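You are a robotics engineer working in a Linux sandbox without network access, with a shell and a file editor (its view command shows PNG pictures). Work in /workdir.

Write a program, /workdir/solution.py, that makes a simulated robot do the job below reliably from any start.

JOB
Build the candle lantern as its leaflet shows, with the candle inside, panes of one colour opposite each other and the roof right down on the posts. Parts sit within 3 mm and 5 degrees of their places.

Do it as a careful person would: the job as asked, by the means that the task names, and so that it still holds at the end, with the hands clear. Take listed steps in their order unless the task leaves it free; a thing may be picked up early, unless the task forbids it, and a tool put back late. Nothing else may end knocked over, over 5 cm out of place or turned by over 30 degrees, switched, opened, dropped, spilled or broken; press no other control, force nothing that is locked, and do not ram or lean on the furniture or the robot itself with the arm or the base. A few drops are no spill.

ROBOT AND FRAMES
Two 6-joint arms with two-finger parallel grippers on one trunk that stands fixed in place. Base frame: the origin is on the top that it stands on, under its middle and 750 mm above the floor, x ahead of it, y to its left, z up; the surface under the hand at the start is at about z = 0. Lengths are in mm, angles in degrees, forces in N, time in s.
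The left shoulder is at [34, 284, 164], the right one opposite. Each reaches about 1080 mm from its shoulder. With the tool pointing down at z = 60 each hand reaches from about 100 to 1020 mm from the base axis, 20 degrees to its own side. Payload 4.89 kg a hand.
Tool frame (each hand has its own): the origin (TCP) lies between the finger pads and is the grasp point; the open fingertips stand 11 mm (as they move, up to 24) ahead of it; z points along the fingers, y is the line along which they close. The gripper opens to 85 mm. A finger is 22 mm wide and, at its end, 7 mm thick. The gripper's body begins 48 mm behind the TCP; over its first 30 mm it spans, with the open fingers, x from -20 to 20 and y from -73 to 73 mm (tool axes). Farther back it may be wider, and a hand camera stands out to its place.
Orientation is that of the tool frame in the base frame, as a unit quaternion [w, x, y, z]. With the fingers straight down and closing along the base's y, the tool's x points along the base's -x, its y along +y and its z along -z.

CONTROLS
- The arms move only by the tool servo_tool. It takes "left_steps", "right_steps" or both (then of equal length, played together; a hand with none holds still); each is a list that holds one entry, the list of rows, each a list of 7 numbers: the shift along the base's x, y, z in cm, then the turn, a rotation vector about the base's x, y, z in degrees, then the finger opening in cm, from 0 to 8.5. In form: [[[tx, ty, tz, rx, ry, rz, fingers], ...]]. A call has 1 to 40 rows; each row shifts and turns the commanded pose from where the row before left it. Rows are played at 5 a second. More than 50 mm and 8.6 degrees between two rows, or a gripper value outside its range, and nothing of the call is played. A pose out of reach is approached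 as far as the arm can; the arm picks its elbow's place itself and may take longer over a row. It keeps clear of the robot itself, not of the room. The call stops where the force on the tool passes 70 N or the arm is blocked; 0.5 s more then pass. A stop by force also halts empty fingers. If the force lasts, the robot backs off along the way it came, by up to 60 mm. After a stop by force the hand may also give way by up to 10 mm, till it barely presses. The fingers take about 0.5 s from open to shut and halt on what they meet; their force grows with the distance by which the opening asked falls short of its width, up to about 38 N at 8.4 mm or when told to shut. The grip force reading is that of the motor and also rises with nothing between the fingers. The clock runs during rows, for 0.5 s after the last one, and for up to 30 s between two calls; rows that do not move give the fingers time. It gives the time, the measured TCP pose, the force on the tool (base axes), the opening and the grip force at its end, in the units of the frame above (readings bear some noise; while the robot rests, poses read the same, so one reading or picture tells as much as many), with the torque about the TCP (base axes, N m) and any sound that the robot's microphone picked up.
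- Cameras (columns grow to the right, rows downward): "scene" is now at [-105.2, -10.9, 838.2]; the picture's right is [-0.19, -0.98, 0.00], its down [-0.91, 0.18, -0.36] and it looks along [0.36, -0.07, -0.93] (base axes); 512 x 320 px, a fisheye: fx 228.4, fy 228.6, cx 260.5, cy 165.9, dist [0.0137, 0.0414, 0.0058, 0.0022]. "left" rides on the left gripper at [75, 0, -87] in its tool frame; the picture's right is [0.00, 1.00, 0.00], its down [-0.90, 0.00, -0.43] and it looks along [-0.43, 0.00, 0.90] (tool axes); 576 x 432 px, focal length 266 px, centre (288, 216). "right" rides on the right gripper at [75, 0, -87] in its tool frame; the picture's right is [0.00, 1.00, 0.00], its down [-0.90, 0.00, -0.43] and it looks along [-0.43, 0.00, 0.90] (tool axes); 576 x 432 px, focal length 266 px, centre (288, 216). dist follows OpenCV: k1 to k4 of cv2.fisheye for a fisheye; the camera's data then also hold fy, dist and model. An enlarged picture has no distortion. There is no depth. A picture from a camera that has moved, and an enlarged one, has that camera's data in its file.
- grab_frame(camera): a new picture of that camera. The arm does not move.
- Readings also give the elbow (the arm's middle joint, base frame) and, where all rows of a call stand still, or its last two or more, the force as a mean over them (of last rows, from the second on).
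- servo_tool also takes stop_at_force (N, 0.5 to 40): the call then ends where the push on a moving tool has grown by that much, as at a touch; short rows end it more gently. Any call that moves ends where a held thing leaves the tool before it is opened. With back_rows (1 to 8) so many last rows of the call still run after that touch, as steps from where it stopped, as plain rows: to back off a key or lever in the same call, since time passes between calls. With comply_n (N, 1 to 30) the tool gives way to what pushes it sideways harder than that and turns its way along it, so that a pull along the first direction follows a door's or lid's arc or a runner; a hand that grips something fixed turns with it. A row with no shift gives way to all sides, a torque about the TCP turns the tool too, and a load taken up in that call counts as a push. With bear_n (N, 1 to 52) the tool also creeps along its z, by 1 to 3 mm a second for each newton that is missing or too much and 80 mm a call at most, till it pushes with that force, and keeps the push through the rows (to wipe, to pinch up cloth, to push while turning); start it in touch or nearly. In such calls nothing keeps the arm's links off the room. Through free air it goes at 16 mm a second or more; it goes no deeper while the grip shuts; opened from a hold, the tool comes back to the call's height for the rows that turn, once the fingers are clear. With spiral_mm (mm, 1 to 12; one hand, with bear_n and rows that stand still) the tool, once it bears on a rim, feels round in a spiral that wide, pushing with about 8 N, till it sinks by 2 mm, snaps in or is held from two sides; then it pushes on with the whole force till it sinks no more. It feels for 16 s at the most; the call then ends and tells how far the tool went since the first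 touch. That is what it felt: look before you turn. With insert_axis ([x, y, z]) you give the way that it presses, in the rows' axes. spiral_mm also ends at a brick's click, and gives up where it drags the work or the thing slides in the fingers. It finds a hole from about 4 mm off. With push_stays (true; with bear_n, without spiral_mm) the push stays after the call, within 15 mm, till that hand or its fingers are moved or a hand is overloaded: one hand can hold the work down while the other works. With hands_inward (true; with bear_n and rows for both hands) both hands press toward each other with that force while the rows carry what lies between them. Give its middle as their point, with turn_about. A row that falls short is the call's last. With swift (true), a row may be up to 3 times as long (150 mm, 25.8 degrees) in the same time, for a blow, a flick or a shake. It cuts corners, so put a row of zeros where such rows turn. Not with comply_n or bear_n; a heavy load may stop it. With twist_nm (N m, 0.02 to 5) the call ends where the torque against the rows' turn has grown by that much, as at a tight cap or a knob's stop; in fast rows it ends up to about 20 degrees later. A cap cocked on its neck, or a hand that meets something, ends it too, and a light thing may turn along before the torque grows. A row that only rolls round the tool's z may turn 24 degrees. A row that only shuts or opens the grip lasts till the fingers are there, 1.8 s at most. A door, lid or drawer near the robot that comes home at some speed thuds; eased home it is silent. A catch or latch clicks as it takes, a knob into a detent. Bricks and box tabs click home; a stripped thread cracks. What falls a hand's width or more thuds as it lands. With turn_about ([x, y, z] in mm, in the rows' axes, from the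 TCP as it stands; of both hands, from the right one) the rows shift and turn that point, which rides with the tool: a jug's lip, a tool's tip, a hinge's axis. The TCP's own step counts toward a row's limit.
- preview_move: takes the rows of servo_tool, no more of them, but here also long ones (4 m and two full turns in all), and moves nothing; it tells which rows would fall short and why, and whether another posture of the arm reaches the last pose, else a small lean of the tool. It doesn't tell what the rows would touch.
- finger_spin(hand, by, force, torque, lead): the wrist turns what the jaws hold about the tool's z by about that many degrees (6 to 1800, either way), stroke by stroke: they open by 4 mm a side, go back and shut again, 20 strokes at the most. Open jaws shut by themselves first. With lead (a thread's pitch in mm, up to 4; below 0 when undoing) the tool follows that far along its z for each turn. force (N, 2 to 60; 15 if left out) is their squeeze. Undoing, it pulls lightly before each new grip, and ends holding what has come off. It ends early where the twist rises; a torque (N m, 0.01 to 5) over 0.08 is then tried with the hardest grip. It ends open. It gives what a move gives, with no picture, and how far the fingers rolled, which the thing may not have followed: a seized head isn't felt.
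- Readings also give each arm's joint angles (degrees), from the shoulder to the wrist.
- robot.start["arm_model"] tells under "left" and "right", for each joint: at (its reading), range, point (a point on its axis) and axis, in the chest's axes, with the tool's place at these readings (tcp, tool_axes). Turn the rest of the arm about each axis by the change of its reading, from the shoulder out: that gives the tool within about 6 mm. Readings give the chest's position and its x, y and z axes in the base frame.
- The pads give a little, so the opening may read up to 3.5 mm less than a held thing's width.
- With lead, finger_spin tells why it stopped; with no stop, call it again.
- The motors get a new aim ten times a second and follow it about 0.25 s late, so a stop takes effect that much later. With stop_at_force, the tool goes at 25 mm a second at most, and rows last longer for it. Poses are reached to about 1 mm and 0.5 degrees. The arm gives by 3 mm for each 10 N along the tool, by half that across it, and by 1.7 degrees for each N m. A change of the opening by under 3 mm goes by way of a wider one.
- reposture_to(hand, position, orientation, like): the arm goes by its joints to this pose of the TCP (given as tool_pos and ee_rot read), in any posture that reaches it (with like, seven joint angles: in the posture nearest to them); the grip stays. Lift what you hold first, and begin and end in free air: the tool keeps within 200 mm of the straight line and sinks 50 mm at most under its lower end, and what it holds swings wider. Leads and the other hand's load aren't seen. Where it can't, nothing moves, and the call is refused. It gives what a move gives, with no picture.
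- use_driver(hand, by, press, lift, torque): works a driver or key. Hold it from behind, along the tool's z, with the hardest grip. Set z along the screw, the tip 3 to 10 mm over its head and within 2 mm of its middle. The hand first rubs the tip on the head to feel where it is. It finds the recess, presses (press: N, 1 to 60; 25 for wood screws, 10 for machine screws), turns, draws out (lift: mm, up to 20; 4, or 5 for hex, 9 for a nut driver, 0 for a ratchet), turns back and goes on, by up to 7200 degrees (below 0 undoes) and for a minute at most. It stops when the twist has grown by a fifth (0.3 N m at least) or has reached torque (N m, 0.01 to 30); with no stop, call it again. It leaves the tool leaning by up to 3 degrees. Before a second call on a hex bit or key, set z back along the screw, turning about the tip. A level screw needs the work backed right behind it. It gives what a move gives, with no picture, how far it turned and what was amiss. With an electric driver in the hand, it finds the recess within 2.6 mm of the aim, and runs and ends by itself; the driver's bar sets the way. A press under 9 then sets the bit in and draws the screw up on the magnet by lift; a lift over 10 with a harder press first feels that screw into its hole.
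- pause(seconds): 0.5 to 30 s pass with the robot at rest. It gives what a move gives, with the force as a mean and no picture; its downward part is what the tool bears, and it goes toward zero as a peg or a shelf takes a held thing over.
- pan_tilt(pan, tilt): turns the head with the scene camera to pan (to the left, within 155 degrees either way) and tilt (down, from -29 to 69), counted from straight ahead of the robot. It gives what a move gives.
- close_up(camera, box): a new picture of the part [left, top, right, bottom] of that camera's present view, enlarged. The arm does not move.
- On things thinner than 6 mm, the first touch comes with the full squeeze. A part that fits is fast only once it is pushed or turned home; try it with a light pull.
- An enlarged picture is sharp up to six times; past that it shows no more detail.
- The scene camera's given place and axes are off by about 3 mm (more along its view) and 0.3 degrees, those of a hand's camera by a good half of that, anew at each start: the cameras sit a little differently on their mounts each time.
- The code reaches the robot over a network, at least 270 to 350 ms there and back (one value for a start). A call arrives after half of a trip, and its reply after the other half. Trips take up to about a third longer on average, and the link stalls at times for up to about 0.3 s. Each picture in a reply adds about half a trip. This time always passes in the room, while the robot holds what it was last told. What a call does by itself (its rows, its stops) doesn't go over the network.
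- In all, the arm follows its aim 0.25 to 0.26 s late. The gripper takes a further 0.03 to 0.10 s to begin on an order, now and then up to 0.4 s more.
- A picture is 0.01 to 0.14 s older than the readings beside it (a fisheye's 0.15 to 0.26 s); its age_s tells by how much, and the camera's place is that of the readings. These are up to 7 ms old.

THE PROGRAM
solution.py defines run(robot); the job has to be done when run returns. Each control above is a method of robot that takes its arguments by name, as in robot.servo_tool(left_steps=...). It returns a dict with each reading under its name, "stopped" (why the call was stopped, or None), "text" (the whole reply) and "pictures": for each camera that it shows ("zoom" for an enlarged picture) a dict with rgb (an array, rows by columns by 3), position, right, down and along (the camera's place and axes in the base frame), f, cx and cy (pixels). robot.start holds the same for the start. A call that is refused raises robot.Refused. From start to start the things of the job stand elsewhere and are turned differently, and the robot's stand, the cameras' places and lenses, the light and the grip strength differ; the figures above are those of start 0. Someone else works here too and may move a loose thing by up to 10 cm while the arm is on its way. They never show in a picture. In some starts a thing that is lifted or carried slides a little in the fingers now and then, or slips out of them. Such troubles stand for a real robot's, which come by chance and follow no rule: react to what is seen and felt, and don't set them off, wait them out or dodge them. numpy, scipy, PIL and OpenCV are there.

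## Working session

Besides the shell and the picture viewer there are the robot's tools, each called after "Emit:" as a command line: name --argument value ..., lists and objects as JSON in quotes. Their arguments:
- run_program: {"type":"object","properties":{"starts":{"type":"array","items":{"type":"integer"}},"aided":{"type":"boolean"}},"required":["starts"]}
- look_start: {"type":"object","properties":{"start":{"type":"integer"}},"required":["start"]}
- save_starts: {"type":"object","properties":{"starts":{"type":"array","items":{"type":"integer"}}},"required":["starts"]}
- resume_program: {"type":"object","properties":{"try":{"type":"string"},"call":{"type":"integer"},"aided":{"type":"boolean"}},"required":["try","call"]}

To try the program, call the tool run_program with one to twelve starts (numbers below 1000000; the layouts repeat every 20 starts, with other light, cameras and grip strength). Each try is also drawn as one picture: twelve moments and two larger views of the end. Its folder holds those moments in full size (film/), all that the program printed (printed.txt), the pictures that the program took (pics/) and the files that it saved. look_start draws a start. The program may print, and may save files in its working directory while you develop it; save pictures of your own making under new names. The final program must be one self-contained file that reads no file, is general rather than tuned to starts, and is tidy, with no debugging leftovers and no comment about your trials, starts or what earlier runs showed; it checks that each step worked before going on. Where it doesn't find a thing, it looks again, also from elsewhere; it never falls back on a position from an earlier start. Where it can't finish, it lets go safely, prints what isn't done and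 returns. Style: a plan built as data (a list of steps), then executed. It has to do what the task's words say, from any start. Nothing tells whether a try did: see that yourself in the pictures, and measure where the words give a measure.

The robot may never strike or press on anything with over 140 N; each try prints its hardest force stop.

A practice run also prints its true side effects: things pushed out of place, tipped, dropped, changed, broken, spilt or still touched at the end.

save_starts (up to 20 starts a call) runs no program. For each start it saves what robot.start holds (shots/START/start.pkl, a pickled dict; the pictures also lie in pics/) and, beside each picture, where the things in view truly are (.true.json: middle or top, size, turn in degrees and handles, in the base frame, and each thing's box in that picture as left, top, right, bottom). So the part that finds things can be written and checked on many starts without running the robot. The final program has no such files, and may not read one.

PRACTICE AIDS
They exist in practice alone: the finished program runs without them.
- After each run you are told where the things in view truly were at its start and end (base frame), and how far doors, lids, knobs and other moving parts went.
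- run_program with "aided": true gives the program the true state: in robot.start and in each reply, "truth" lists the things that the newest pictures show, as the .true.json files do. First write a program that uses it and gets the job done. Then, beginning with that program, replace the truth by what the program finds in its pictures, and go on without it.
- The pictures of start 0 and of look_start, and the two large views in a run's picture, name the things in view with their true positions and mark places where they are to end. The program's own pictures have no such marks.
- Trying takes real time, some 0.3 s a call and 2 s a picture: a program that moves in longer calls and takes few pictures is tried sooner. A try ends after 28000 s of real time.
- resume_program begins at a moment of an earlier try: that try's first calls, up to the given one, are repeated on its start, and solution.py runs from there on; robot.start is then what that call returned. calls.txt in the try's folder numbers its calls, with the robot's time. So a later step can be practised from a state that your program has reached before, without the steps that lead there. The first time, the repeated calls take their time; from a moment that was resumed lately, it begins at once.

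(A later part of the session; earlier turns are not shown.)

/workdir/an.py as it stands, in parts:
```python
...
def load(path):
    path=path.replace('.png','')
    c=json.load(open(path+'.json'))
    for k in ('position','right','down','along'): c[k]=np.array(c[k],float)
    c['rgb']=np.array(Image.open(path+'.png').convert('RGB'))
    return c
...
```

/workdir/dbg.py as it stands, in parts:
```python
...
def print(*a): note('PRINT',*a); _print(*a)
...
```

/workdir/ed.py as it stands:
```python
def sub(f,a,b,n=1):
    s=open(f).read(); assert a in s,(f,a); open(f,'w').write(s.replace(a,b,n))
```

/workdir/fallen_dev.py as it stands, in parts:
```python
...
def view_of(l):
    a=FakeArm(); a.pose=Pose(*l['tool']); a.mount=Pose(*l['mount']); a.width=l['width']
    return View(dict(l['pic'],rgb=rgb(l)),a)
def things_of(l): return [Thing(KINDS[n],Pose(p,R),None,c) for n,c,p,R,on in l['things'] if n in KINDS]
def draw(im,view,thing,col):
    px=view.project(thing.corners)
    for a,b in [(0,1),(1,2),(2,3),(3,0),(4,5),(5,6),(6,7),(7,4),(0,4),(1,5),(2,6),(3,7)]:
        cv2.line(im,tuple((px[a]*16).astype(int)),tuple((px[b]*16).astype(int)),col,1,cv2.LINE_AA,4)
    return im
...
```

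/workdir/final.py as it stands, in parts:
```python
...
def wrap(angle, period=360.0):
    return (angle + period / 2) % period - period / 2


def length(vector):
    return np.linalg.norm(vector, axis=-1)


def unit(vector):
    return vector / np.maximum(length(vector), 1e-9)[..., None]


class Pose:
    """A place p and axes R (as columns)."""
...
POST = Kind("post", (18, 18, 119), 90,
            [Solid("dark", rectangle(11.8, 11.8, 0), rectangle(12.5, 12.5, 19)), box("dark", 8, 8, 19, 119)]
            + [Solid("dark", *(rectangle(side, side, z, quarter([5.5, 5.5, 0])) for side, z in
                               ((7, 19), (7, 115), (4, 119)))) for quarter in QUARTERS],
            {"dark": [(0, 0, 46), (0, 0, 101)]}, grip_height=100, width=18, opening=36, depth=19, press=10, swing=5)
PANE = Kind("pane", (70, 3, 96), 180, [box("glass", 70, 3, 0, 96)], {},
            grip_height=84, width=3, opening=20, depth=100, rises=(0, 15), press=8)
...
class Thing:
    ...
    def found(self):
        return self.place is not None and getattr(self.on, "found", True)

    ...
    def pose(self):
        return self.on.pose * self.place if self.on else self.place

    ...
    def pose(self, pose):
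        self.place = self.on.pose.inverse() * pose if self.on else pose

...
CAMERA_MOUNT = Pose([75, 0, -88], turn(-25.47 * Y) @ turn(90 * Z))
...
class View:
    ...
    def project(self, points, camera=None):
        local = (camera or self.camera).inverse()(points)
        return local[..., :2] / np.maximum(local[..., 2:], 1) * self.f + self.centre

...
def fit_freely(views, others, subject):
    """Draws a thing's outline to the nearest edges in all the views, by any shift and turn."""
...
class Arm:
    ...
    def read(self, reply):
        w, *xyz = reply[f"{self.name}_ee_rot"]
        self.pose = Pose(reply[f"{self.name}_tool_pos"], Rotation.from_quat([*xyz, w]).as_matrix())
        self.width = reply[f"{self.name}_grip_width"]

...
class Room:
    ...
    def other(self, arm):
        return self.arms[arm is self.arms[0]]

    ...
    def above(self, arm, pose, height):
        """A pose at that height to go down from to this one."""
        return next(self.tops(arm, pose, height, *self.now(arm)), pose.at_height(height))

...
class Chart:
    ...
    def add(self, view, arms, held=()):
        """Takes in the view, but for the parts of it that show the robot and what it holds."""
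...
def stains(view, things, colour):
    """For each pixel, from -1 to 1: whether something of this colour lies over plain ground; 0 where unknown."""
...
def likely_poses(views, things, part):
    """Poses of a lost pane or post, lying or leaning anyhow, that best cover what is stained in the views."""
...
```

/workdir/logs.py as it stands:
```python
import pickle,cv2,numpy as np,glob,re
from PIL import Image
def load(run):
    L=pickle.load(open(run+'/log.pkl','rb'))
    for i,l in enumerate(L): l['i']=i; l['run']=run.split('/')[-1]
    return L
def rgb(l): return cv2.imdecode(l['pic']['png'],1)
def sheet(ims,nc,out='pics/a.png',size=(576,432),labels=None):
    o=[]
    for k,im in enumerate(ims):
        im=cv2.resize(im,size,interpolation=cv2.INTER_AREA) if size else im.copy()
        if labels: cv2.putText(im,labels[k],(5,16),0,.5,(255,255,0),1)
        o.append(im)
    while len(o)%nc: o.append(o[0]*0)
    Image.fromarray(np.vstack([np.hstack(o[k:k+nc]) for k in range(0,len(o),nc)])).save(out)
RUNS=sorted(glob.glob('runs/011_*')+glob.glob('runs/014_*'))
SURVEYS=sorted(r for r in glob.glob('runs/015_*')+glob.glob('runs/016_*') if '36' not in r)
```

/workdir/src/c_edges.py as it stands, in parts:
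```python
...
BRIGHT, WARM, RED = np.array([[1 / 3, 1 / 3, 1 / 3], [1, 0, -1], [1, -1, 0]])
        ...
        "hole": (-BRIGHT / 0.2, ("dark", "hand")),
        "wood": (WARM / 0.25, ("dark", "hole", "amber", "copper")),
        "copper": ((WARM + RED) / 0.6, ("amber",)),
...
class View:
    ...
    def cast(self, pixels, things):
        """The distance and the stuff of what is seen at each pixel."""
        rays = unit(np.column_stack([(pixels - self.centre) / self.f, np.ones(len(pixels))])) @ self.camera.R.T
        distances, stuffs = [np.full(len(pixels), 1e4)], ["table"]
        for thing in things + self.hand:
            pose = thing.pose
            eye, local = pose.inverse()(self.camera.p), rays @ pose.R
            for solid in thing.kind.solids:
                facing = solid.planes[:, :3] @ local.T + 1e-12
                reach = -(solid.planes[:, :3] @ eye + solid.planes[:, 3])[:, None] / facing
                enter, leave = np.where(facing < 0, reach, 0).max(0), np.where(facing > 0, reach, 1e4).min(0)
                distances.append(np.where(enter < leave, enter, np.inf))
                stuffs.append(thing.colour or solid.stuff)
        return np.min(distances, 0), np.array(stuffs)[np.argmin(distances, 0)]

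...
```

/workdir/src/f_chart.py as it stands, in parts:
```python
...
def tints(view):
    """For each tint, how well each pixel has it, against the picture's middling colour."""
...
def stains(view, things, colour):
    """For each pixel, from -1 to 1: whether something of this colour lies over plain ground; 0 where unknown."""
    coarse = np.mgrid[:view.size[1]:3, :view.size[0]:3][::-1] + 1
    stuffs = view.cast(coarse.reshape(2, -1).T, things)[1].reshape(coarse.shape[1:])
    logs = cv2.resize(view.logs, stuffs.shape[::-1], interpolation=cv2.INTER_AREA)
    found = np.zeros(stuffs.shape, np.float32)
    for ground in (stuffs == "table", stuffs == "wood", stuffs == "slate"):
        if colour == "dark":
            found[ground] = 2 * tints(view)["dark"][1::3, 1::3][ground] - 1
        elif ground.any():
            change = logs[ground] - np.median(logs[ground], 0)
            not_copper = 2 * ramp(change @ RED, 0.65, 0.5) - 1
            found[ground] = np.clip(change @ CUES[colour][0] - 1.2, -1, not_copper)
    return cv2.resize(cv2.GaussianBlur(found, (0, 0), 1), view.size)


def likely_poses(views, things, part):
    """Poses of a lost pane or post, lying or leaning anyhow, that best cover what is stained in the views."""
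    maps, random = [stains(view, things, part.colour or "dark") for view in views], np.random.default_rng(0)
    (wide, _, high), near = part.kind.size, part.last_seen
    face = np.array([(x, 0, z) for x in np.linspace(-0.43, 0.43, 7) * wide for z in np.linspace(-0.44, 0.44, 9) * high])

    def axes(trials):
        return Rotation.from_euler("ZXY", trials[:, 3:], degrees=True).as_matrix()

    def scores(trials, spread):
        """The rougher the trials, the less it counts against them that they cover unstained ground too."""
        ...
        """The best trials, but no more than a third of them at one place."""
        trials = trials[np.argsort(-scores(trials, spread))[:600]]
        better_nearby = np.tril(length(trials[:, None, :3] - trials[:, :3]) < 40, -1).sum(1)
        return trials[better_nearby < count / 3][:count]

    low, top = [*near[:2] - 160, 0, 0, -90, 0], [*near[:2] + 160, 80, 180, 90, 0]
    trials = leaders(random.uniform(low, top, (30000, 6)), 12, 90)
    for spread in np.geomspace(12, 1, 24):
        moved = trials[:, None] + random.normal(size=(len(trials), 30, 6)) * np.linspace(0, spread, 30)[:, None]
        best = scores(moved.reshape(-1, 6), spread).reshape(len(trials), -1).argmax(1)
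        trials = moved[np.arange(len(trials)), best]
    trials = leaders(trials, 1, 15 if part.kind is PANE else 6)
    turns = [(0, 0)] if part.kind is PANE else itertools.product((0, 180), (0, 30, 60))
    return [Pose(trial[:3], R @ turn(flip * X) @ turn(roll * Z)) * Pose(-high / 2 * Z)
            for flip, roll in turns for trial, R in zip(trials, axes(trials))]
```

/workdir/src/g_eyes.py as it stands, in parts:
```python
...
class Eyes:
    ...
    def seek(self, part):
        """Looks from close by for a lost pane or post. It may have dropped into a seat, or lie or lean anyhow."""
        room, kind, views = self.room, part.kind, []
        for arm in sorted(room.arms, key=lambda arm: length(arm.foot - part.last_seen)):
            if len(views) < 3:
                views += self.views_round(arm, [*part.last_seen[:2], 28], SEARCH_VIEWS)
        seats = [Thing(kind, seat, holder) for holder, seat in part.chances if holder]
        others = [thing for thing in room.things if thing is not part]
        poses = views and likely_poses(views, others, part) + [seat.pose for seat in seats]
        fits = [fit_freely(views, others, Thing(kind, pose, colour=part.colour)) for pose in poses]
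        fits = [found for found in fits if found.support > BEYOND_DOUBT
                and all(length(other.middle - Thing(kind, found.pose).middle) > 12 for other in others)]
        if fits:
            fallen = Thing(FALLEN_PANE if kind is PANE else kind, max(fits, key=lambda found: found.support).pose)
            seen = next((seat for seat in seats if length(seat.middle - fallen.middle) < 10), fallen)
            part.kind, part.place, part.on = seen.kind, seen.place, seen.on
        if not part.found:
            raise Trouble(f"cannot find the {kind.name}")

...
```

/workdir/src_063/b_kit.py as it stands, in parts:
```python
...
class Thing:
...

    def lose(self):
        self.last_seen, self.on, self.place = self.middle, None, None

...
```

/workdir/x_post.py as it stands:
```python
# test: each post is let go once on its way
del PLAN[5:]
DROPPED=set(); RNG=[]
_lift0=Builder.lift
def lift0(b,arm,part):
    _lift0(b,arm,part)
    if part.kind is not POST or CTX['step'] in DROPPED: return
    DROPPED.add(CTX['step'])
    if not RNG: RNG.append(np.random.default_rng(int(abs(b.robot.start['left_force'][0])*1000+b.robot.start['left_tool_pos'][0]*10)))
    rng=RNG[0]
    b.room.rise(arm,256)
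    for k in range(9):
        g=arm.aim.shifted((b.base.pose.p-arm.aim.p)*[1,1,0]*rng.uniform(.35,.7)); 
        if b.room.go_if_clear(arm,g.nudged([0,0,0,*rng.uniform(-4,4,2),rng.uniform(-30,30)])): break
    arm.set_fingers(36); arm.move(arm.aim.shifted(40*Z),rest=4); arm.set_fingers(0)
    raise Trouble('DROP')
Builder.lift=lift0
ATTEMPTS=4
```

Emit:
run_program --starts '[350,352,358,364]' --aided true

```text
start 350: the program ran to its end; ended at 287 s after 203 calls; force stops 0; side effects: none; picture: runs/063_start350/film.png
truly, at the start (base frame, mm): lantern base middle [264.0, -40.0, 14.0], turned -60.0 degrees; lantern post middle [286.0, 106.0, 69.0], turned -88.0 degrees; lantern post middle [283.0, 166.0, 69.0], turned -88.0 degrees; lantern post middle [223.0, 164.0, 69.0], turned -88.0 degrees; lantern post middle [226.0, 104.0, 69.0], turned -88.0 degrees; lantern pane middle [174.0, -242.0, 56.0], turned -97.0 degrees; lantern pane middle [221.0, -248.0, 56.0], turned -97.0 degrees; lantern pane middle [317.0, -259.0, 56.0], turned -97.0 degrees; lantern pane middle [269.0, -253.0, 56.0], turned -97.0 degrees; lantern candle middle [80.0, -68.0, 28.0], turned 102.0 degrees; lantern roof middle [55.0, 129.0, 32.0], turned 166.0 degrees; lantern leaflet middle [473.0, -30.0, 133.0], turned -93.0 degrees; post block middle [254.0, 135.0, 14.0], turned -88.0 degrees; pane block middle [245.0, -250.0, 13.0], turned -97.0 degrees
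truly, at the end (base frame, mm): lantern base middle [264.0, -40.0, 14.0], turned -60.0 degrees; lantern post middle [286.0, 106.0, 69.0], turned -88.0 degrees; lantern post middle [283.0, 166.0, 69.0], turned -88.0 degrees; lantern post middle [315.0, 77.0, 9.0], turned -63.0 degrees; lantern post middle [226.0, 104.0, 69.0], turned -88.0 degrees; lantern pane middle [174.0, -242.0, 56.0], turned -97.0 degrees; lantern pane middle [221.0, -248.0, 56.0], turned -97.0 degrees; lantern pane middle [317.0, -259.0, 56.0], turned -97.0 degrees; lantern pane middle [269.0, -253.0, 56.0], turned -97.0 degrees; lantern candle middle [265.0, -40.0, 51.0], turned 168.0 degrees; lantern roof middle [55.0, 129.0, 32.0], turned 166.0 degrees; wick rod middle [269.0, 416.0, 71.0], turned 90.0 degrees; wick rod middle [212.0, 418.0, 71.0], turned 90.0 degrees; lantern leaflet middle [473.0, -30.0, 133.0], turned -93.0 degrees; pane block middle [245.0, -250.0, 13.0], turned -97.0 degrees
post 1 into a corner socket: DROP
post 1 into a corner socket: cannot find the post
post 1 into a corner socket: cannot find the post
post 1 into a corner socket: cannot find the post
Giving up, as it failed 4 times. Not done: post 1 into a corner socket; post 2 into a corner socket; post 3 into a corner socket; post 4 into a corner socket

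start 352: the program ran to its end; ended at 400 s after 255 calls; force stops 0; side effects: none; picture: runs/063_start352/film.png
truly, at the start (base frame, mm): lantern base middle [369.0, -26.0, 14.0], turned -123.0 degrees; lantern post middle [403.0, 194.0, 69.0], turned -87.0 degrees; lantern post middle [399.0, 253.0, 69.0], turned -87.0 degrees; lantern post middle [340.0, 250.0, 69.0], turned -87.0 degrees; lantern post middle [343.0, 190.0, 69.0], turned -87.0 degrees; lantern pane middle [256.0, -265.0, 56.0], turned -86.0 degrees; lantern pane middle [303.0, -261.0, 56.0], turned -86.0 degrees; lantern pane middle [399.0, -254.0, 56.0], turned -86.0 degrees; lantern pane middle [351.0, -258.0, 56.0], turned -86.0 degrees; lantern candle middle [122.0, -96.0, 28.0], turned -124.0 degrees; lantern roof middle [87.0, 136.0, 32.0], turned 121.0 degrees; post block middle [371.0, 222.0, 14.0], turned -87.0 degrees; wick rod middle [369.0, 416.0, 71.0], turned 90.0 degrees; wick rod middle [313.0, 418.0, 71.0], turned 90.0 degrees; lantern leaflet middle [597.0, -59.0, 133.0], turned -92.0 degrees; wick rod middle [367.0, 472.0, 71.0], turned 90.0 degrees
truly, at the end (base frame, mm): lantern base middle [369.0, -26.0, 14.0], turned -123.0 degrees; lantern post middle [403.0, 193.0, 69.0], turned -80.0 degrees; lantern post middle [399.0, 253.0, 69.0], turned -85.0 degrees; lantern post middle [318.0, 77.0, 9.0], turned -6.0 degrees; lantern post middle [343.0, 189.0, 69.0], turned -86.0 degrees; lantern pane middle [256.0, -265.0, 56.0], turned -86.0 degrees; lantern pane middle [303.0, -261.0, 56.0], turned -86.0 degrees; lantern pane middle [399.0, -254.0, 56.0], turned -86.0 degrees; lantern pane middle [351.0, -258.0, 56.0], turned -86.0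 degrees; lantern candle middle [369.0, -26.0, 51.0], turned -133.0 degrees; lantern roof middle [87.0, 136.0, 32.0], turned 121.0 degrees; wick rod middle [369.0, 416.0, 71.0], turned 90.0 degrees; wick rod middle [313.0, 418.0, 71.0], turned 90.0 degrees; wick rod middle [367.0, 472.0, 71.0], turned 90.0 degrees; wick rod middle [311.0, 472.0, 71.0], turned 90.0 degrees; post block middle [371.0, 221.0, 14.0], turned -86.0 degrees
post 1 into a corner socket: DROP
post 1 into a corner socket: the post found nothing to bear on
post 1 into a corner socket: the post found nothing to bear on
post 1 into a corner socket: the post found nothing to bear on
Giving up, as it failed 4 times. Not done: post 1 into a corner socket; post 2 into a corner socket; post 3 into a corner socket; post 4 into a corner socket

start 358: the program ran to its end; ended at 322 s after 234 calls; force stops 0; side effects: none; picture: runs/063_start358/film.png
truly, at the start (base frame, mm): lantern base middle [370.0, 15.0, 14.0], turned -39.0 degrees; lantern post middle [462.0, 156.0, 69.0], turned -98.0 degrees; lantern post middle [470.0, 216.0, 69.0], turned -98.0 degrees; lantern post middle [411.0, 224.0, 69.0], turned -98.0 degrees; lantern post middle [402.0, 165.0, 69.0], turned -98.0 degrees; lantern pane middle [260.0, -264.0, 56.0], turned -74.0 degrees; lantern pane middle [306.0, -250.0, 56.0], turned -74.0 degrees; lantern pane middle [398.0, -223.0, 56.0], turned -74.0 degrees; lantern pane middle [352.0, -237.0, 56.0], turned -74.0 degrees; lantern candle middle [349.0, -121.0, 28.0], turned -49.0 degrees; lantern roof middle [144.0, 96.0, 32.0], turned 20.0 degrees; wick rod middle [419.0, 416.0, 71.0], turned 90.0 degrees; lantern leaflet middle [635.0, 55.0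, 133.0], turned -91.0 degrees; post block middle [436.0, 190.0, 14.0], turned -98.0 degrees; wick rod middle [363.0, 418.0, 71.0], turned 90.0 degrees; wick rod middle [417.0, 472.0, 71.0], turned 90.0 degrees
truly, at the end (base frame, mm): lantern base middle [370.0, 15.0, 14.0], turned -39.0 degrees; lantern post middle [462.0, 156.0, 69.0], turned -98.0 degrees; lantern post middle [470.0, 216.0, 69.0], turned -98.0 degrees; lantern post middle [446.0, 83.0, 9.0], turned -116.0 degrees; lantern post middle [402.0, 164.0, 69.0], turned -98.0 degrees; lantern pane middle [260.0, -264.0, 56.0], turned -74.0 degrees; lantern pane middle [306.0, -250.0, 56.0], turned -74.0 degrees; lantern pane middle [398.0, -223.0, 56.0], turned -74.0 degrees; lantern pane middle [352.0, -237.0, 56.0], turned -74.0 degrees; lantern candle middle [370.0, 15.0, 51.0], turned -22.0 degrees; lantern roof middle [144.0, 96.0, 32.0], turned 20.0 degrees; wick rod middle [419.0, 416.0, 71.0], turned 90.0 degrees; wick rod middle [363.0, 418.0, 71.0], turned 90.0 degrees; wick rod middle [417.0, 472.0, 71.0], turned 90.0 degrees; wick rod middle [361.0, 472.0, 71.0], turned 90.0 degrees; post block middle [436.0, 190.0, 14.0], turned -98.0 degrees
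post 1 into a corner socket: DROP
post 1 into a corner socket: the fingers missed the post
post 1 into a corner socket: the fingers missed the post
post 1 into a corner socket: cannot find the post
Giving up, as it failed 4 times. Not done: post 1 into a corner socket; post 2 into a corner socket; post 3 into a corner socket; post 4 into a corner socket

start 364: the program ran to its end; ended at 290 s after 203 calls; force stops 0; side effects: none; picture: runs/063_start364/film.png
truly, at the start (base frame, mm): lantern base middle [366.0, -112.0, 14.0], turned -26.0 degrees; lantern post middle [445.0, 103.0, 69.0], turned -66.0 degrees; lantern post middle [420.0, 157.0, 69.0], turned -66.0 degrees; lantern post middle [365.0, 133.0, 69.0], turned -66.0 degrees; lantern post middle [390.0, 78.0, 69.0], turned -66.0 degrees; lantern pane middle [331.0, -300.0, 56.0], turned -96.0 degrees; lantern pane middle [379.0, -305.0, 56.0], turned -96.0 degrees; lantern pane middle [475.0, -315.0, 56.0], turned -96.0 degrees; lantern pane middle [427.0, -310.0, 56.0], turned -96.0 degrees; lantern candle middle [240.0, -192.0, 28.0], turned -146.0 degrees; lantern roof middle [231.0, 112.0, 32.0], turned -84.0 degrees; wick rod middle [419.0, 316.0, 71.0], turned 90.0 degrees; wick rod middle [363.0, 318.0, 71.0], turned 90.0 degrees; wick rod middle [417.0, 372.0, 71.0], turned 90.0 degrees; pane block middle [403.0, -308.0, 13.0], turned -96.0 degrees; post block middle [405.0, 118.0, 14.0], turned -66.0 degrees
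truly, at the end (base frame, mm): lantern base middle [366.0, -112.0, 14.0], turned -26.0 degrees; lantern post middle [444.0, 103.0, 69.0], turned -66.0 degrees; lantern post middle [420.0, 157.0, 69.0], turned -66.0 degrees; lantern post middle [282.0, 4.0, 9.0], turned -38.0 degrees; lantern post middle [390.0, 78.0, 69.0], turned -66.0 degrees; lantern pane middle [331.0, -300.0, 56.0], turned -96.0 degrees; lantern pane middle [379.0, -305.0, 56.0], turned -96.0 degrees; lantern pane middle [475.0, -315.0, 56.0], turned -96.0 degrees; lantern pane middle [427.0, -310.0, 56.0], turned -96.0 degrees; lantern candle middle [366.0, -111.0, 51.0], turned -137.0 degrees; lantern roof middle [231.0, 112.0, 32.0], turned -84.0 degrees; wick rod middle [419.0, 316.0, 71.0], turned 90.0 degrees; wick rod middle [417.0, 372.0, 71.0], turned 90.0 degrees; wick rod middle [363.0, 318.0, 71.0], turned 90.0 degrees; wick rod middle [361.0, 372.0, 71.0], turned 90.0 degrees; pane block middle [403.0, -308.0, 13.0], turned -96.0 degrees
post 1 into a corner socket: DROP
post 1 into a corner socket: cannot find the post
post 1 into a corner socket: cannot find the post
post 1 into a corner socket: cannot find the post
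Giving up, as it failed 4 times. Not done: post 1 into a corner socket; post 2 into a corner socket; post 3 into a corner socket; post 4 into a corner socket
```

```bash
cd /workdir; for s in 352 358; do grep -A22 -m1 "DROP" runs/063_start$s/notes.txt | grep -v survey | cut -c1-150 | head -14; done; cat > t84.py <<'E'
exec(open('fallen_dev.py').read())
from multiprocessing import Pool
def pcases(pattern):
    for run in sorted(sum((glob.glob(p) for p in pattern.split(',')),[])):
        L=load(run); done=set()
        for (tag,step),G in itertools.groupby(L,lambda l:(l['tag'],l['step'])):
            V=list(G)
            if tag!='seek' or not step.startswith('post'): continue
            things=[t for t,e in zip(things_of(V[0]),V[0]['things'])]
            U=[u for l in V for u in l['truth'] if u['name']=='lantern post']
            u=max(U,key=lambda u:min(length(t.middle-u['centre']) for t in things if t.kind is POST))
            key=tuple(np.round(np.array(u['centre'])/8))
            if key in done: continue
            done.add(key)
            ghosts=[t for t in things if t.kind is POST and min(length(t.middle-w['centre']) for w in U)>10]
            things=[t for t in things if t not in ghosts]
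            v=view_of(V[0]); near=(Pose(*V[0]['tool'])*CAMERA_MOUNT)(unit(np.array([0,-.12,1]))*290)
            yield run[5:8]+run[-3:]+f" {V[0]['i']} ghosts {len(ghosts)}",V,things,near,u
def one(c):
    name,V,things,near,u=c; t0=time.time()
    views=[view_of(l) for l in V]; part=Thing(POST,last_seen=near)
    poses=likely_poses(views,things,part); t1=time.time()
    fits=[fit_freely(views,things,Thing(POST,p)) for p in poses]
    fits.sort(key=lambda f:-f.support); best=Thing(POST,fits[0].pose)
    rival=next((f.support for f in fits if f.pose.R[:,2]@best.pose.R[:,2]<0),0)
    R=best.pose.R
    s=f"{name} n{len(V)} lead {min(length(Thing(POST,p).middle-u['centre']) for p in poses):.0f} sup {fits[0].support:.2f} flip {rival:.2f} err {np.round(best.middle-u['centre'],1)} z {u['centre'][2]} tilt {np.degrees(np.arccos(R[2,2])):.0f}/{u['tilt']} roll {wrap(np.degrees(np.arctan2(R[2,0],R[2,1])),90):.0f} t {t1-t0:.0f} {time.time()-t1:.0f}"
    ims=[]
    for l,v in list(zip(V,views))[:1]:
        im=draw(rgb(l),v,best,(0,255,0)); st=cv2.cvtColor(((stains(v,things,'dark')+1)*127).astype(np.uint8),cv2.COLOR_GRAY2RGB)
        c=np.clip(v.project(np.array(u['centre'])),[120,90],v.size-[120,90]).astype(int)
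        ims+=[x[c[1]-90:c[1]+90,c[0]-120:c[0]+120] for x in(im,st)]
    return s,ims
if __name__=='__main__':
  with Pool(4) as p: R=p.map(one,list(pcases(sys.argv[1])))
  for s,_ in R: print(s)
  sheet(sum((i for _,i in R),[])[:24],4,size=(320,240))
E
OMP_NUM_THREADS=1 python3 t84.py 'runs/063*'
```

```text
[19 t=163] PRINT post 1 into a corner socket: DROP
[26 t=194]  seek post None [403.2 194.4  39.8] 0 err [  0.2   1.4 -29.2] yaw 2.9 tilt 0
[26 t=194] TAKE post left [403.4 194.7] [ 97. -38.  -0.] h 100.0
[27 t=205]  track take post [0.94, 0.96] 118 moved 1.0 err [  1.6   0.6 -29.2] yaw 6.6 tilt 0
[28 t=212]  confirm post 1.0 1.0
[29 t=218]  confirm post 0.9 1.1
[30 t=222]  slideL post lean -39 true [-17.4  -0.4 -23.1] tilt 1 fit [-0.1 -0.2] 1.0 used [-0.  0.] w 18.1
[31 t=231]  slide post lean -39 true [-17.6  -0.3 -23.7] tilt 1 fit [ 3.5 -1.3] 0.2 used [0. 0.] w 18.1
[31 t=231]  track put base [1.0, 1.0] 31 moved 0.5 err [-0.2 -0.8  0. ] yaw -0.0 tilt 0
[32 t=242]  slide post lean -38 true [-18.   -0.1 -23. ] tilt 1 fit [20.2 25.5] 0.4 used [0. 0.] w 18.1
[32 t=242]  track put base [1.0, 1.0] 18 moved 0.1 err [-0.3 -0.7  0. ] yaw -0.1 tilt 0
[32 t=256] PRINT post 1 into a corner socket: the post found nothing to bear on
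[36 t=278]  slide post lean -38 true [-17.8  -0.1 -22.7] tilt 1 fit [ 1.8 -0.3] 0.2 used [0. 0.] w 18.1
[36 t=278]  track put base [1.0, 1.0] 32 moved 0.2 err [-0.1 -0.6  0. ] yaw 0.0 tilt 0
[19 t=159] PRINT post 1 into a corner socket: DROP
[26 t=190]  seek post post block [410.9 224.5  68.5] 0 err [-59.1   8.5  -0.5] yaw -0.4 tilt 0
[26 t=190] TAKE post left [410.9 224.5] [-8. -0.  0.] h 100.0
[27 t=200]  track take block [0.86, 0.86] 521 moved 0.6 err [ 0.1 -0.1  0. ] yaw -0.0 tilt 0
[28 t=207]  confirm block 0.8 0.2
[29 t=212]  confirm block 0.6 0.5
[29 t=216] PRINT post 1 into a corner socket: the fingers missed the post
[36 t=247]  seek post post block [410.5 223.8  68.5] 0 err [-59.5   7.8  -0.5] yaw -0.0 tilt 0
[36 t=247] TAKE post left [410.5 223.8] [-8. -0.  0.] h 100.0
[37 t=256]  track take block [0.83, 0.83] 526 moved 0.3 err [ 0.1 -0.4  0. ] yaw -0.0 tilt 0
[38 t=263]  confirm block 0.8 0.3
[39 t=269]  confirm block 0.6 0.4
[39 t=273] PRINT post 1 into a corner socket: the fingers missed the post
[46 t=304] PRINT post 1 into a corner socket: cannot find the post
063350 23 ghosts 0 n4 lead 5 sup 0.71 flip 0.65 err [ 1.1 -1.2 -2.5] z 9.0 tilt 91/90 roll 25 t 4 7
063352 23 ghosts 0 n4 lead 35 sup 0.81 flip 0.71 err [169.9 -84.6 129.7] z 9.0 tilt 152/90 roll 12 t 2 7
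063358 23 ghosts 1 n4 lead 1 sup 0.68 flip 0.67 err [ 38.8 107.   -3.9] z 9.0 tilt 98/90 roll 11 t 4 7
063364 23 ghosts 0 n4 lead 69 sup 0.48 flip 0.45 err [133.8 126.4  78.2] z 9.0 tilt 153/90 roll -29 t 4 6
```

View /workdir/pics/a.png

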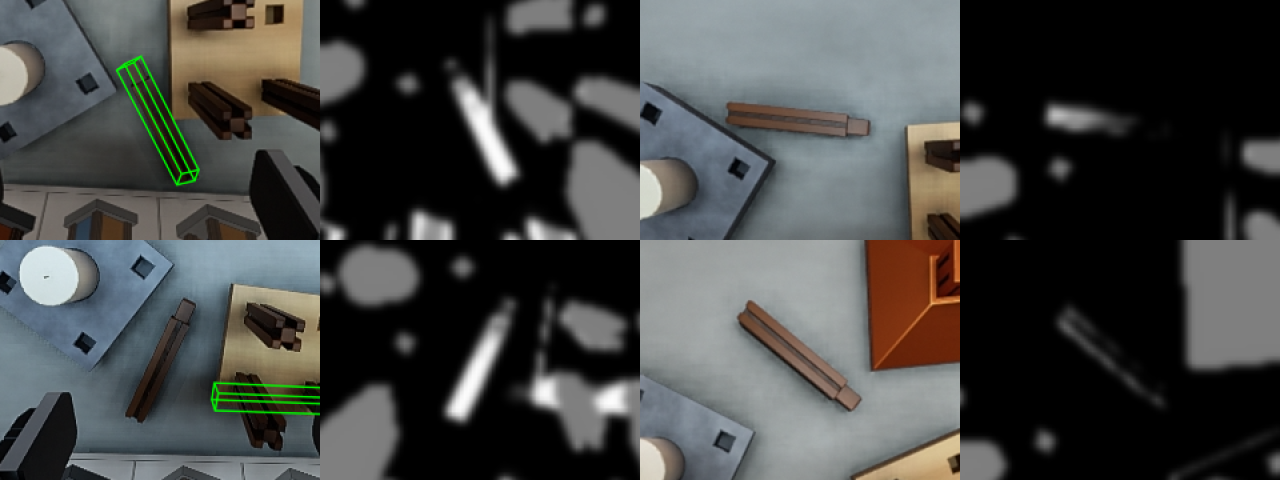

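```bash
cd /workdir; python3 - <<'E'
from ed import sub
f='src/f_chart.py'
sub(f,'''        if colour == "dark":
            found[ground] = 2 * tints(view)["dark"][1::3, 1::3][ground] - 1
        elif ground.any():
''','''        if ground.any():
''')
sub(f,'part.colour or "dark"','part.colour or "brown"')
sub(f,'''        moved = trials[:, None] + random.normal(size=(len(trials), 30, 6)) * np.linspace(0, spread, 30)[:, None]
''','''        spreads = np.outer(np.linspace(0, spread, 30), [1, 1, 1, 1, 1, part.kind is PANE])
        moved = trials[:, None] + random.normal(size=(len(trials), 30, 6)) * spreads
''')
sub('src/c_edges.py','''        "wood": (WARM''','''        "brown": ((WARM - BRIGHT) / 0.45, ("dark", "hand", "copper")),
        "wood": (WARM''')
sub('src/g_eyes.py',"length(other.middle - Thing(kind, found.pose).middle) > 12","length((other.middle - Thing(kind, found.pose).middle)[:2]) > 12")
sub('t84.py',"'dark'","'brown'")
sub('t84.py',"fits=[fit_freely(views,things,Thing(POST,p)) for p in poses]","fits=[fit_freely(views,things,Thing(POST,p,colour=sys.argv[2])) for p in poses]; fits=[f for f in fits if all(length((o.middle-Thing(POST,f.pose).middle)[:2])>12 for o in things)]")
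sub('t84.py',"ghosts=[t for t in things if t.kind is POST and min(length(t.middle-w['centre']) for w in U)>10]","ghosts=sorted([t for t in things if t.kind is POST],key=lambda t:min(length(t.middle-w['centre']) for w in U))[3:]")
E
./mk.sh x_post.py; OMP_NUM_THREADS=1 python3 t84.py 'runs/063*' dark; OMP_NUM_THREADS=1 python3 t84.py 'runs/063*' brown
```

```text
 1639 10364 84413 final.py
063350 23 ghosts 0 n4 lead 6 sup 0.71 flip 0.61 err [ 1.1 -1.3 -2.5] z 9.0 tilt 91/90 roll 26 t 3 10
063352 23 ghosts 0 n4 lead 3 sup 0.71 flip 0.58 err [ 0.5 -0.1  0.1] z 9.0 tilt 90/90 roll -6 t 3 8
063358 23 ghosts 1 n4 lead 4 sup 0.66 flip 0.53 err [-0.5 -0.5  1.3] z 9.0 tilt 91/90 roll -1 t 3 10
063364 23 ghosts 0 n4 lead 4 sup 0.66 flip 0.55 err [-0.9  0.1 -4.1] z 9.0 tilt 84/90 roll -2 t 3 10
063350 23 ghosts 0 n4 lead 6 sup 0.80 flip 0.68 err [-0.2 -0.6  1.9] z 9.0 tilt 91/90 roll -2 t 3 9
063352 23 ghosts 0 n4 lead 3 sup 0.92 flip 0.67 err [0.3 0.1 1.5] z 9.0 tilt 90/90 roll -1 t 4 9
063358 23 ghosts 1 n4 lead 4 sup 0.83 flip 0.71 err [-0.3  0.4  1.9] z 9.0 tilt 91/90 roll 5 t 4 10
063364 23 ghosts 0 n4 lead 4 sup 0.86 flip 0.65 err [-0.6  0.3  0.3] z 9.0 tilt 90/90 roll -0 t 4 10
```

View /workdir/pics/a.png

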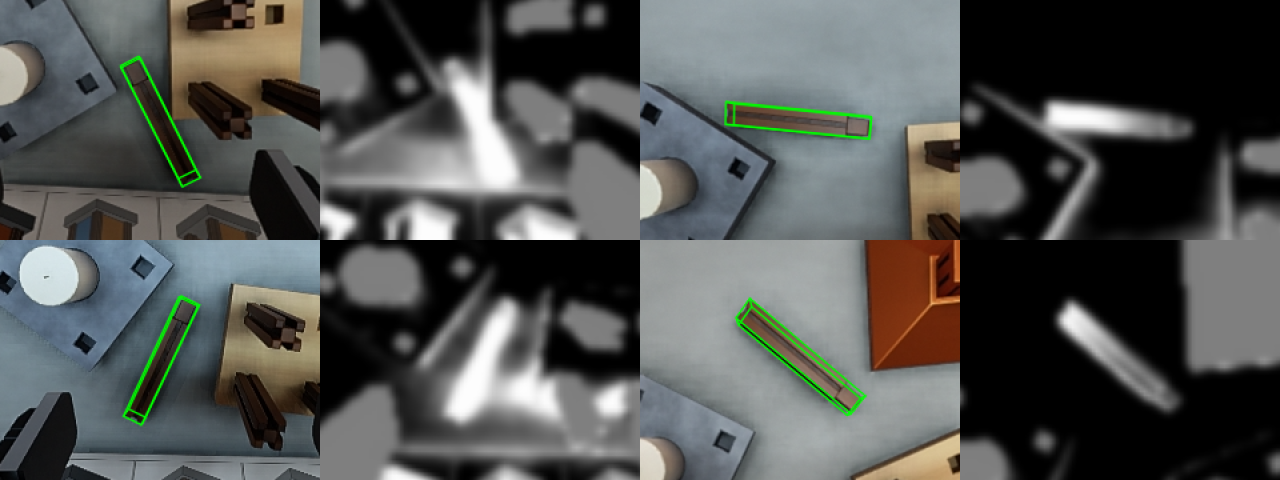

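```bash
cd /workdir; python3 - <<'E'
from ed import sub
sub('src/c_edges.py','((WARM - BRIGHT) / 0.45,','((2 * WARM - BRIGHT) / 0.65,')
sub('src/b_kit.py','''    def lose(self):''','''    def stuff(self, solid):
        """What it looks made of. A fallen post is lit from above."""
        return self.colour or ("brown" if self.kind is POST and not self.on else solid.stuff)

    def lose(self):''')
s=open('src/c_edges.py').read(); print(s.count("thing.colour or solid.stuff")); open('src/c_edges.py','w').write(s.replace("thing.colour or solid.stuff","thing.stuff(solid)"))
sub('src/f_chart.py','''    maps, random = [stains(view, things, part.colour or "brown") for view in views], np.random.default_rng(0)
''','''    maps, random = [stains(view, things, part.stuff(part.kind.solids[0])) for view in views], np.random.default_rng(0)
''')
sub('t84.py',"    views=[view_of(l) for l in V];","    for t in things: t.colour=t.colour or 'dark'*(t.kind is POST)\n    views=[view_of(l) for l in V];")
E
./mk.sh x_post.py; OMP_NUM_THREADS=1 python3 t84.py 'runs/063*' brown
```

```text
2
 1643 10388 84601 final.py
063350 23 ghosts 0 n4 lead 3 sup 0.82 flip 0.69 err [-0.2 -0.6  1.9] z 9.0 tilt 91/90 roll -2 t 3 8
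063352 23 ghosts 0 n4 lead 3 sup 0.91 flip 0.69 err [0.4 0.1 1.6] z 9.0 tilt 90/90 roll -1 t 3 6
063358 23 ghosts 1 n4 lead 3 sup 0.93 flip 0.75 err [-0.3  0.4  1.7] z 9.0 tilt 91/90 roll 4 t 3 9
063364 23 ghosts 0 n4 lead 3 sup 0.87 flip 0.67 err [-0.6  0.3  0.2] z 9.0 tilt 90/90 roll 0 t 3 8
```

Emit:
run_program --starts '[350,352,358,364]' --aided true

```text
start 350: the program ran to its end; ended at 309 s after 215 calls; force stops 0; side effects: none; picture: runs/064_start350/film.png
truly, at the start (base frame, mm): lantern base middle [264.0, -40.0, 14.0], turned -60.0 degrees; lantern post middle [286.0, 106.0, 69.0], turned -88.0 degrees; lantern post middle [283.0, 166.0, 69.0], turned -88.0 degrees; lantern post middle [223.0, 164.0, 69.0], turned -88.0 degrees; lantern post middle [226.0, 104.0, 69.0], turned -88.0 degrees; lantern pane middle [174.0, -242.0, 56.0], turned -97.0 degrees; lantern pane middle [221.0, -248.0, 56.0], turned -97.0 degrees; lantern pane middle [317.0, -259.0, 56.0], turned -97.0 degrees; lantern pane middle [269.0, -253.0, 56.0], turned -97.0 degrees; lantern candle middle [80.0, -68.0, 28.0], turned 102.0 degrees; lantern roof middle [55.0, 129.0, 32.0], turned 166.0 degrees; lantern leaflet middle [473.0, -30.0, 133.0], turned -93.0 degrees; post block middle [254.0, 135.0, 14.0], turned -88.0 degrees; pane block middle [245.0, -250.0, 13.0], turned -97.0 degrees
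truly, at the end (base frame, mm): lantern base middle [264.0, -40.0, 14.0], turned -60.0 degrees; lantern post middle [285.0, 106.0, 69.0], turned -88.0 degrees; lantern post middle [283.0, 166.0, 69.0], turned -87.0 degrees; lantern post middle [321.0, 67.0, 9.0], turned -113.0 degrees; lantern post middle [225.0, 104.0, 69.0], turned -87.0 degrees; lantern pane middle [174.0, -242.0, 56.0], turned -97.0 degrees; lantern pane middle [221.0, -248.0, 56.0], turned -97.0 degrees; lantern pane middle [317.0, -259.0, 56.0], turned -97.0 degrees; lantern pane middle [269.0, -253.0, 56.0], turned -97.0 degrees; lantern candle middle [265.0, -40.0, 51.0], turned 145.0 degrees; lantern roof middle [55.0, 129.0, 32.0], turned 166.0 degrees; wick rod middle [269.0, 416.0, 71.0], turned 90.0 degrees; wick rod middle [212.0, 418.0, 71.0], turned 90.0 degrees; lantern leaflet middle [473.0, -30.0, 133.0], turned -93.0 degrees; pane block middle [245.0, -250.0, 13.0], turned -97.0 degrees
post 1 into a corner socket: DROP
post 1 into a corner socket: no arm had room for it
post 1 into a corner socket: no arm had room for it
post 1 into a corner socket: no arm had room for it
Giving up, as it failed 4 times. Not done: post 1 into a corner socket; post 2 into a corner socket; post 3 into a corner socket; post 4 into a corner socket

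start 352: the program ran to its end; ended at 302 s after 216 calls; force stops 0; side effects: none; picture: runs/064_start352/film.png
truly, at the start (base frame, mm): lantern base middle [369.0, -26.0, 14.0], turned -123.0 degrees; lantern post middle [403.0, 194.0, 69.0], turned -87.0 degrees; lantern post middle [399.0, 253.0, 69.0], turned -87.0 degrees; lantern post middle [340.0, 250.0, 69.0], turned -87.0 degrees; lantern post middle [343.0, 190.0, 69.0], turned -87.0 degrees; lantern pane middle [256.0, -265.0, 56.0], turned -86.0 degrees; lantern pane middle [303.0, -261.0, 56.0], turned -86.0 degrees; lantern pane middle [399.0, -254.0, 56.0], turned -86.0 degrees; lantern pane middle [351.0, -258.0, 56.0], turned -86.0 degrees; lantern candle middle [122.0, -96.0, 28.0], turned -124.0 degrees; lantern roof middle [87.0, 136.0, 32.0], turned 121.0 degrees; post block middle [371.0, 222.0, 14.0], turned -87.0 degrees; wick rod middle [369.0, 416.0, 71.0], turned 90.0 degrees; wick rod middle [313.0, 418.0, 71.0], turned 90.0 degrees; lantern leaflet middle [597.0, -59.0, 133.0], turned -92.0 degrees; wick rod middle [367.0, 472.0, 71.0], turned 90.0 degrees
truly, at the end (base frame, mm): lantern base middle [369.0, -26.0, 14.0], turned -123.0 degrees; lantern post middle [403.0, 193.0, 69.0], turned -86.0 degrees; lantern post middle [399.0, 253.0, 69.0], turned -86.0 degrees; lantern post middle [276.0, 107.0, 9.0], turned 146.0 degrees; lantern post middle [343.0, 189.0, 69.0], turned -86.0 degrees; lantern pane middle [256.0, -265.0, 56.0], turned -86.0 degrees; lantern pane middle [303.0, -261.0, 56.0], turned -86.0 degrees; lantern pane middle [399.0, -254.0, 56.0], turned -86.0 degrees; lantern pane middle [351.0, -258.0, 56.0], turned -86.0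 degrees; lantern candle middle [368.0, -27.0, 51.0], turned -132.0 degrees; lantern roof middle [87.0, 136.0, 32.0], turned 121.0 degrees; wick rod middle [369.0, 416.0, 71.0], turned 90.0 degrees; wick rod middle [313.0, 418.0, 71.0], turned 90.0 degrees; wick rod middle [367.0, 472.0, 71.0], turned 90.0 degrees; wick rod middle [311.0, 472.0, 71.0], turned 90.0 degrees; post block middle [371.0, 221.0, 14.0], turned -86.0 degrees
post 1 into a corner socket: DROP
post 1 into a corner socket: no arm had room for it
post 1 into a corner socket: no arm had room for it
post 1 into a corner socket: no arm had room for it
Giving up, as it failed 4 times. Not done: post 1 into a corner socket; post 2 into a corner socket; post 3 into a corner socket; post 4 into a corner socket

start 358: the program ran to its end; ended at 444 s after 311 calls; force stops 0; side effects: none; picture: runs/064_start358/film.png
truly, at the start (base frame, mm): lantern base middle [370.0, 15.0, 14.0], turned -39.0 degrees; lantern post middle [462.0, 156.0, 69.0], turned -98.0 degrees; lantern post middle [470.0, 216.0, 69.0], turned -98.0 degrees; lantern post middle [411.0, 224.0, 69.0], turned -98.0 degrees; lantern post middle [402.0, 165.0, 69.0], turned -98.0 degrees; lantern pane middle [260.0, -264.0, 56.0], turned -74.0 degrees; lantern pane middle [306.0, -250.0, 56.0], turned -74.0 degrees; lantern pane middle [398.0, -223.0, 56.0], turned -74.0 degrees; lantern pane middle [352.0, -237.0, 56.0], turned -74.0 degrees; lantern candle middle [349.0, -121.0, 28.0], turned -49.0 degrees; lantern roof middle [144.0, 96.0, 32.0], turned 20.0 degrees; wick rod middle [419.0, 416.0, 71.0], turned 90.0 degrees; lantern leaflet middle [635.0, 55.0, 133.0], turned -91.0 degrees; post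 block middle [436.0, 190.0, 14.0], turned -98.0 degrees; wick rod middle [363.0, 418.0, 71.0], turned 90.0 degrees; wick rod middle [417.0, 472.0, 71.0], turned 90.0 degrees
truly, at the end (base frame, mm): lantern base middle [370.0, 15.0, 14.0], turned -39.0 degrees; lantern post middle [461.0, 156.0, 69.0], turned -98.0 degrees; lantern post middle [469.0, 216.0, 69.0], turned -98.0 degrees; lantern post middle [314.0, 9.0, 69.0], turned -39.0 degrees; lantern post middle [319.0, 109.0, 9.0], turned 112.0 degrees; lantern pane middle [260.0, -264.0, 56.0], turned -74.0 degrees; lantern pane middle [306.0, -250.0, 56.0], turned -74.0 degrees; lantern pane middle [398.0, -223.0, 56.0], turned -74.0 degrees; lantern pane middle [352.0, -237.0, 56.0], turned -74.0 degrees; lantern candle middle [370.0, 15.0, 51.0], turned -22.0 degrees; lantern roof middle [144.0, 96.0, 32.0], turned 20.0 degrees; wick rod middle [419.0, 416.0, 71.0], turned 90.0 degrees; wick rod middle [363.0, 418.0, 71.0], turned 90.0 degrees; wick rod middle [417.0, 472.0, 71.0], turned 90.0 degrees; wick rod middle [361.0, 472.0, 71.0], turned 90.0 degrees; post block middle [435.0, 190.0, 14.0], turned -98.0 degrees
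post 1 into a corner socket: DROP
post 2 into a corner socket: DROP
post 2 into a corner socket: no arm had room for it
post 2 into a corner socket: no arm had room for it
post 2 into a corner socket: no arm had room for it
Giving up, as it failed 4 times. Not done: post 2 into a corner socket; post 3 into a corner socket; post 4 into a corner socket

start 364: the program ran to its end; ended at 733 s after 495 calls; force stops 0; side effects: none; picture: runs/064_start364/film.png
truly, at the start (base frame, mm): lantern base middle [366.0, -112.0, 14.0], turned -26.0 degrees; lantern post middle [445.0, 103.0, 69.0], turned -66.0 degrees; lantern post middle [420.0, 157.0, 69.0], turned -66.0 degrees; lantern post middle [365.0, 133.0, 69.0], turned -66.0 degrees; lantern post middle [390.0, 78.0, 69.0], turned -66.0 degrees; lantern pane middle [331.0, -300.0, 56.0], turned -96.0 degrees; lantern pane middle [379.0, -305.0, 56.0], turned -96.0 degrees; lantern pane middle [475.0, -315.0, 56.0], turned -96.0 degrees; lantern pane middle [427.0, -310.0, 56.0], turned -96.0 degrees; lantern candle middle [240.0, -192.0, 28.0], turned -146.0 degrees; lantern roof middle [231.0, 112.0, 32.0], turned -84.0 degrees; wick rod middle [419.0, 316.0, 71.0], turned 90.0 degrees; wick rod middle [363.0, 318.0, 71.0], turned 90.0 degrees; wick rod middle [417.0, 372.0, 71.0], turned 90.0 degrees; pane block middle [403.0, -308.0, 13.0], turned -96.0 degrees; post block middle [405.0, 118.0, 14.0], turned -66.0 degrees
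truly, at the end (base frame, mm): lantern base middle [366.0, -112.0, 14.0], turned -26.0 degrees; lantern post middle [475.0, 79.0, 9.0], turned -50.0 degrees; lantern post middle [420.0, -93.0, 69.0], turned -117.0 degrees; lantern post middle [349.0, -58.0, 69.0], turned 64.0 degrees; lantern post middle [385.0, -165.0, 69.0], turned -116.0 degrees; lantern pane middle [331.0, -300.0, 56.0], turned -96.0 degrees; lantern pane middle [379.0, -305.0, 56.0], turned -96.0 degrees; lantern pane middle [475.0, -315.0, 56.0], turned -96.0 degrees; lantern pane middle [427.0, -310.0, 56.0], turned -96.0 degrees; lantern candle middle [366.0, -111.0, 51.0], turned -136.0 degrees; lantern roof middle [231.0, 112.0, 32.0], turned -84.0 degrees; wick rod middle [419.0, 316.0, 71.0], turned 90.0 degrees; wick rod middle [417.0, 372.0, 71.0], turned 90.0 degrees; wick rod middle [363.0, 318.0, 71.0], turned 90.0 degrees; wick rod middle [361.0, 372.0, 71.0], turned 90.0 degrees; rod block middle [390.0, 345.0, 20.0], turned -90.0 degrees
post 1 into a corner socket: DROP
post 2 into a corner socket: DROP
post 3 into a corner socket: DROP
post 4 into a corner socket: DROP
post 4 into a corner socket: no arm had room for it
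post 4 into a corner socket: no arm had room for it
post 4 into a corner socket: no arm had room for it
Giving up, as it failed 4 times. Not done: post 4 into a corner socket
```

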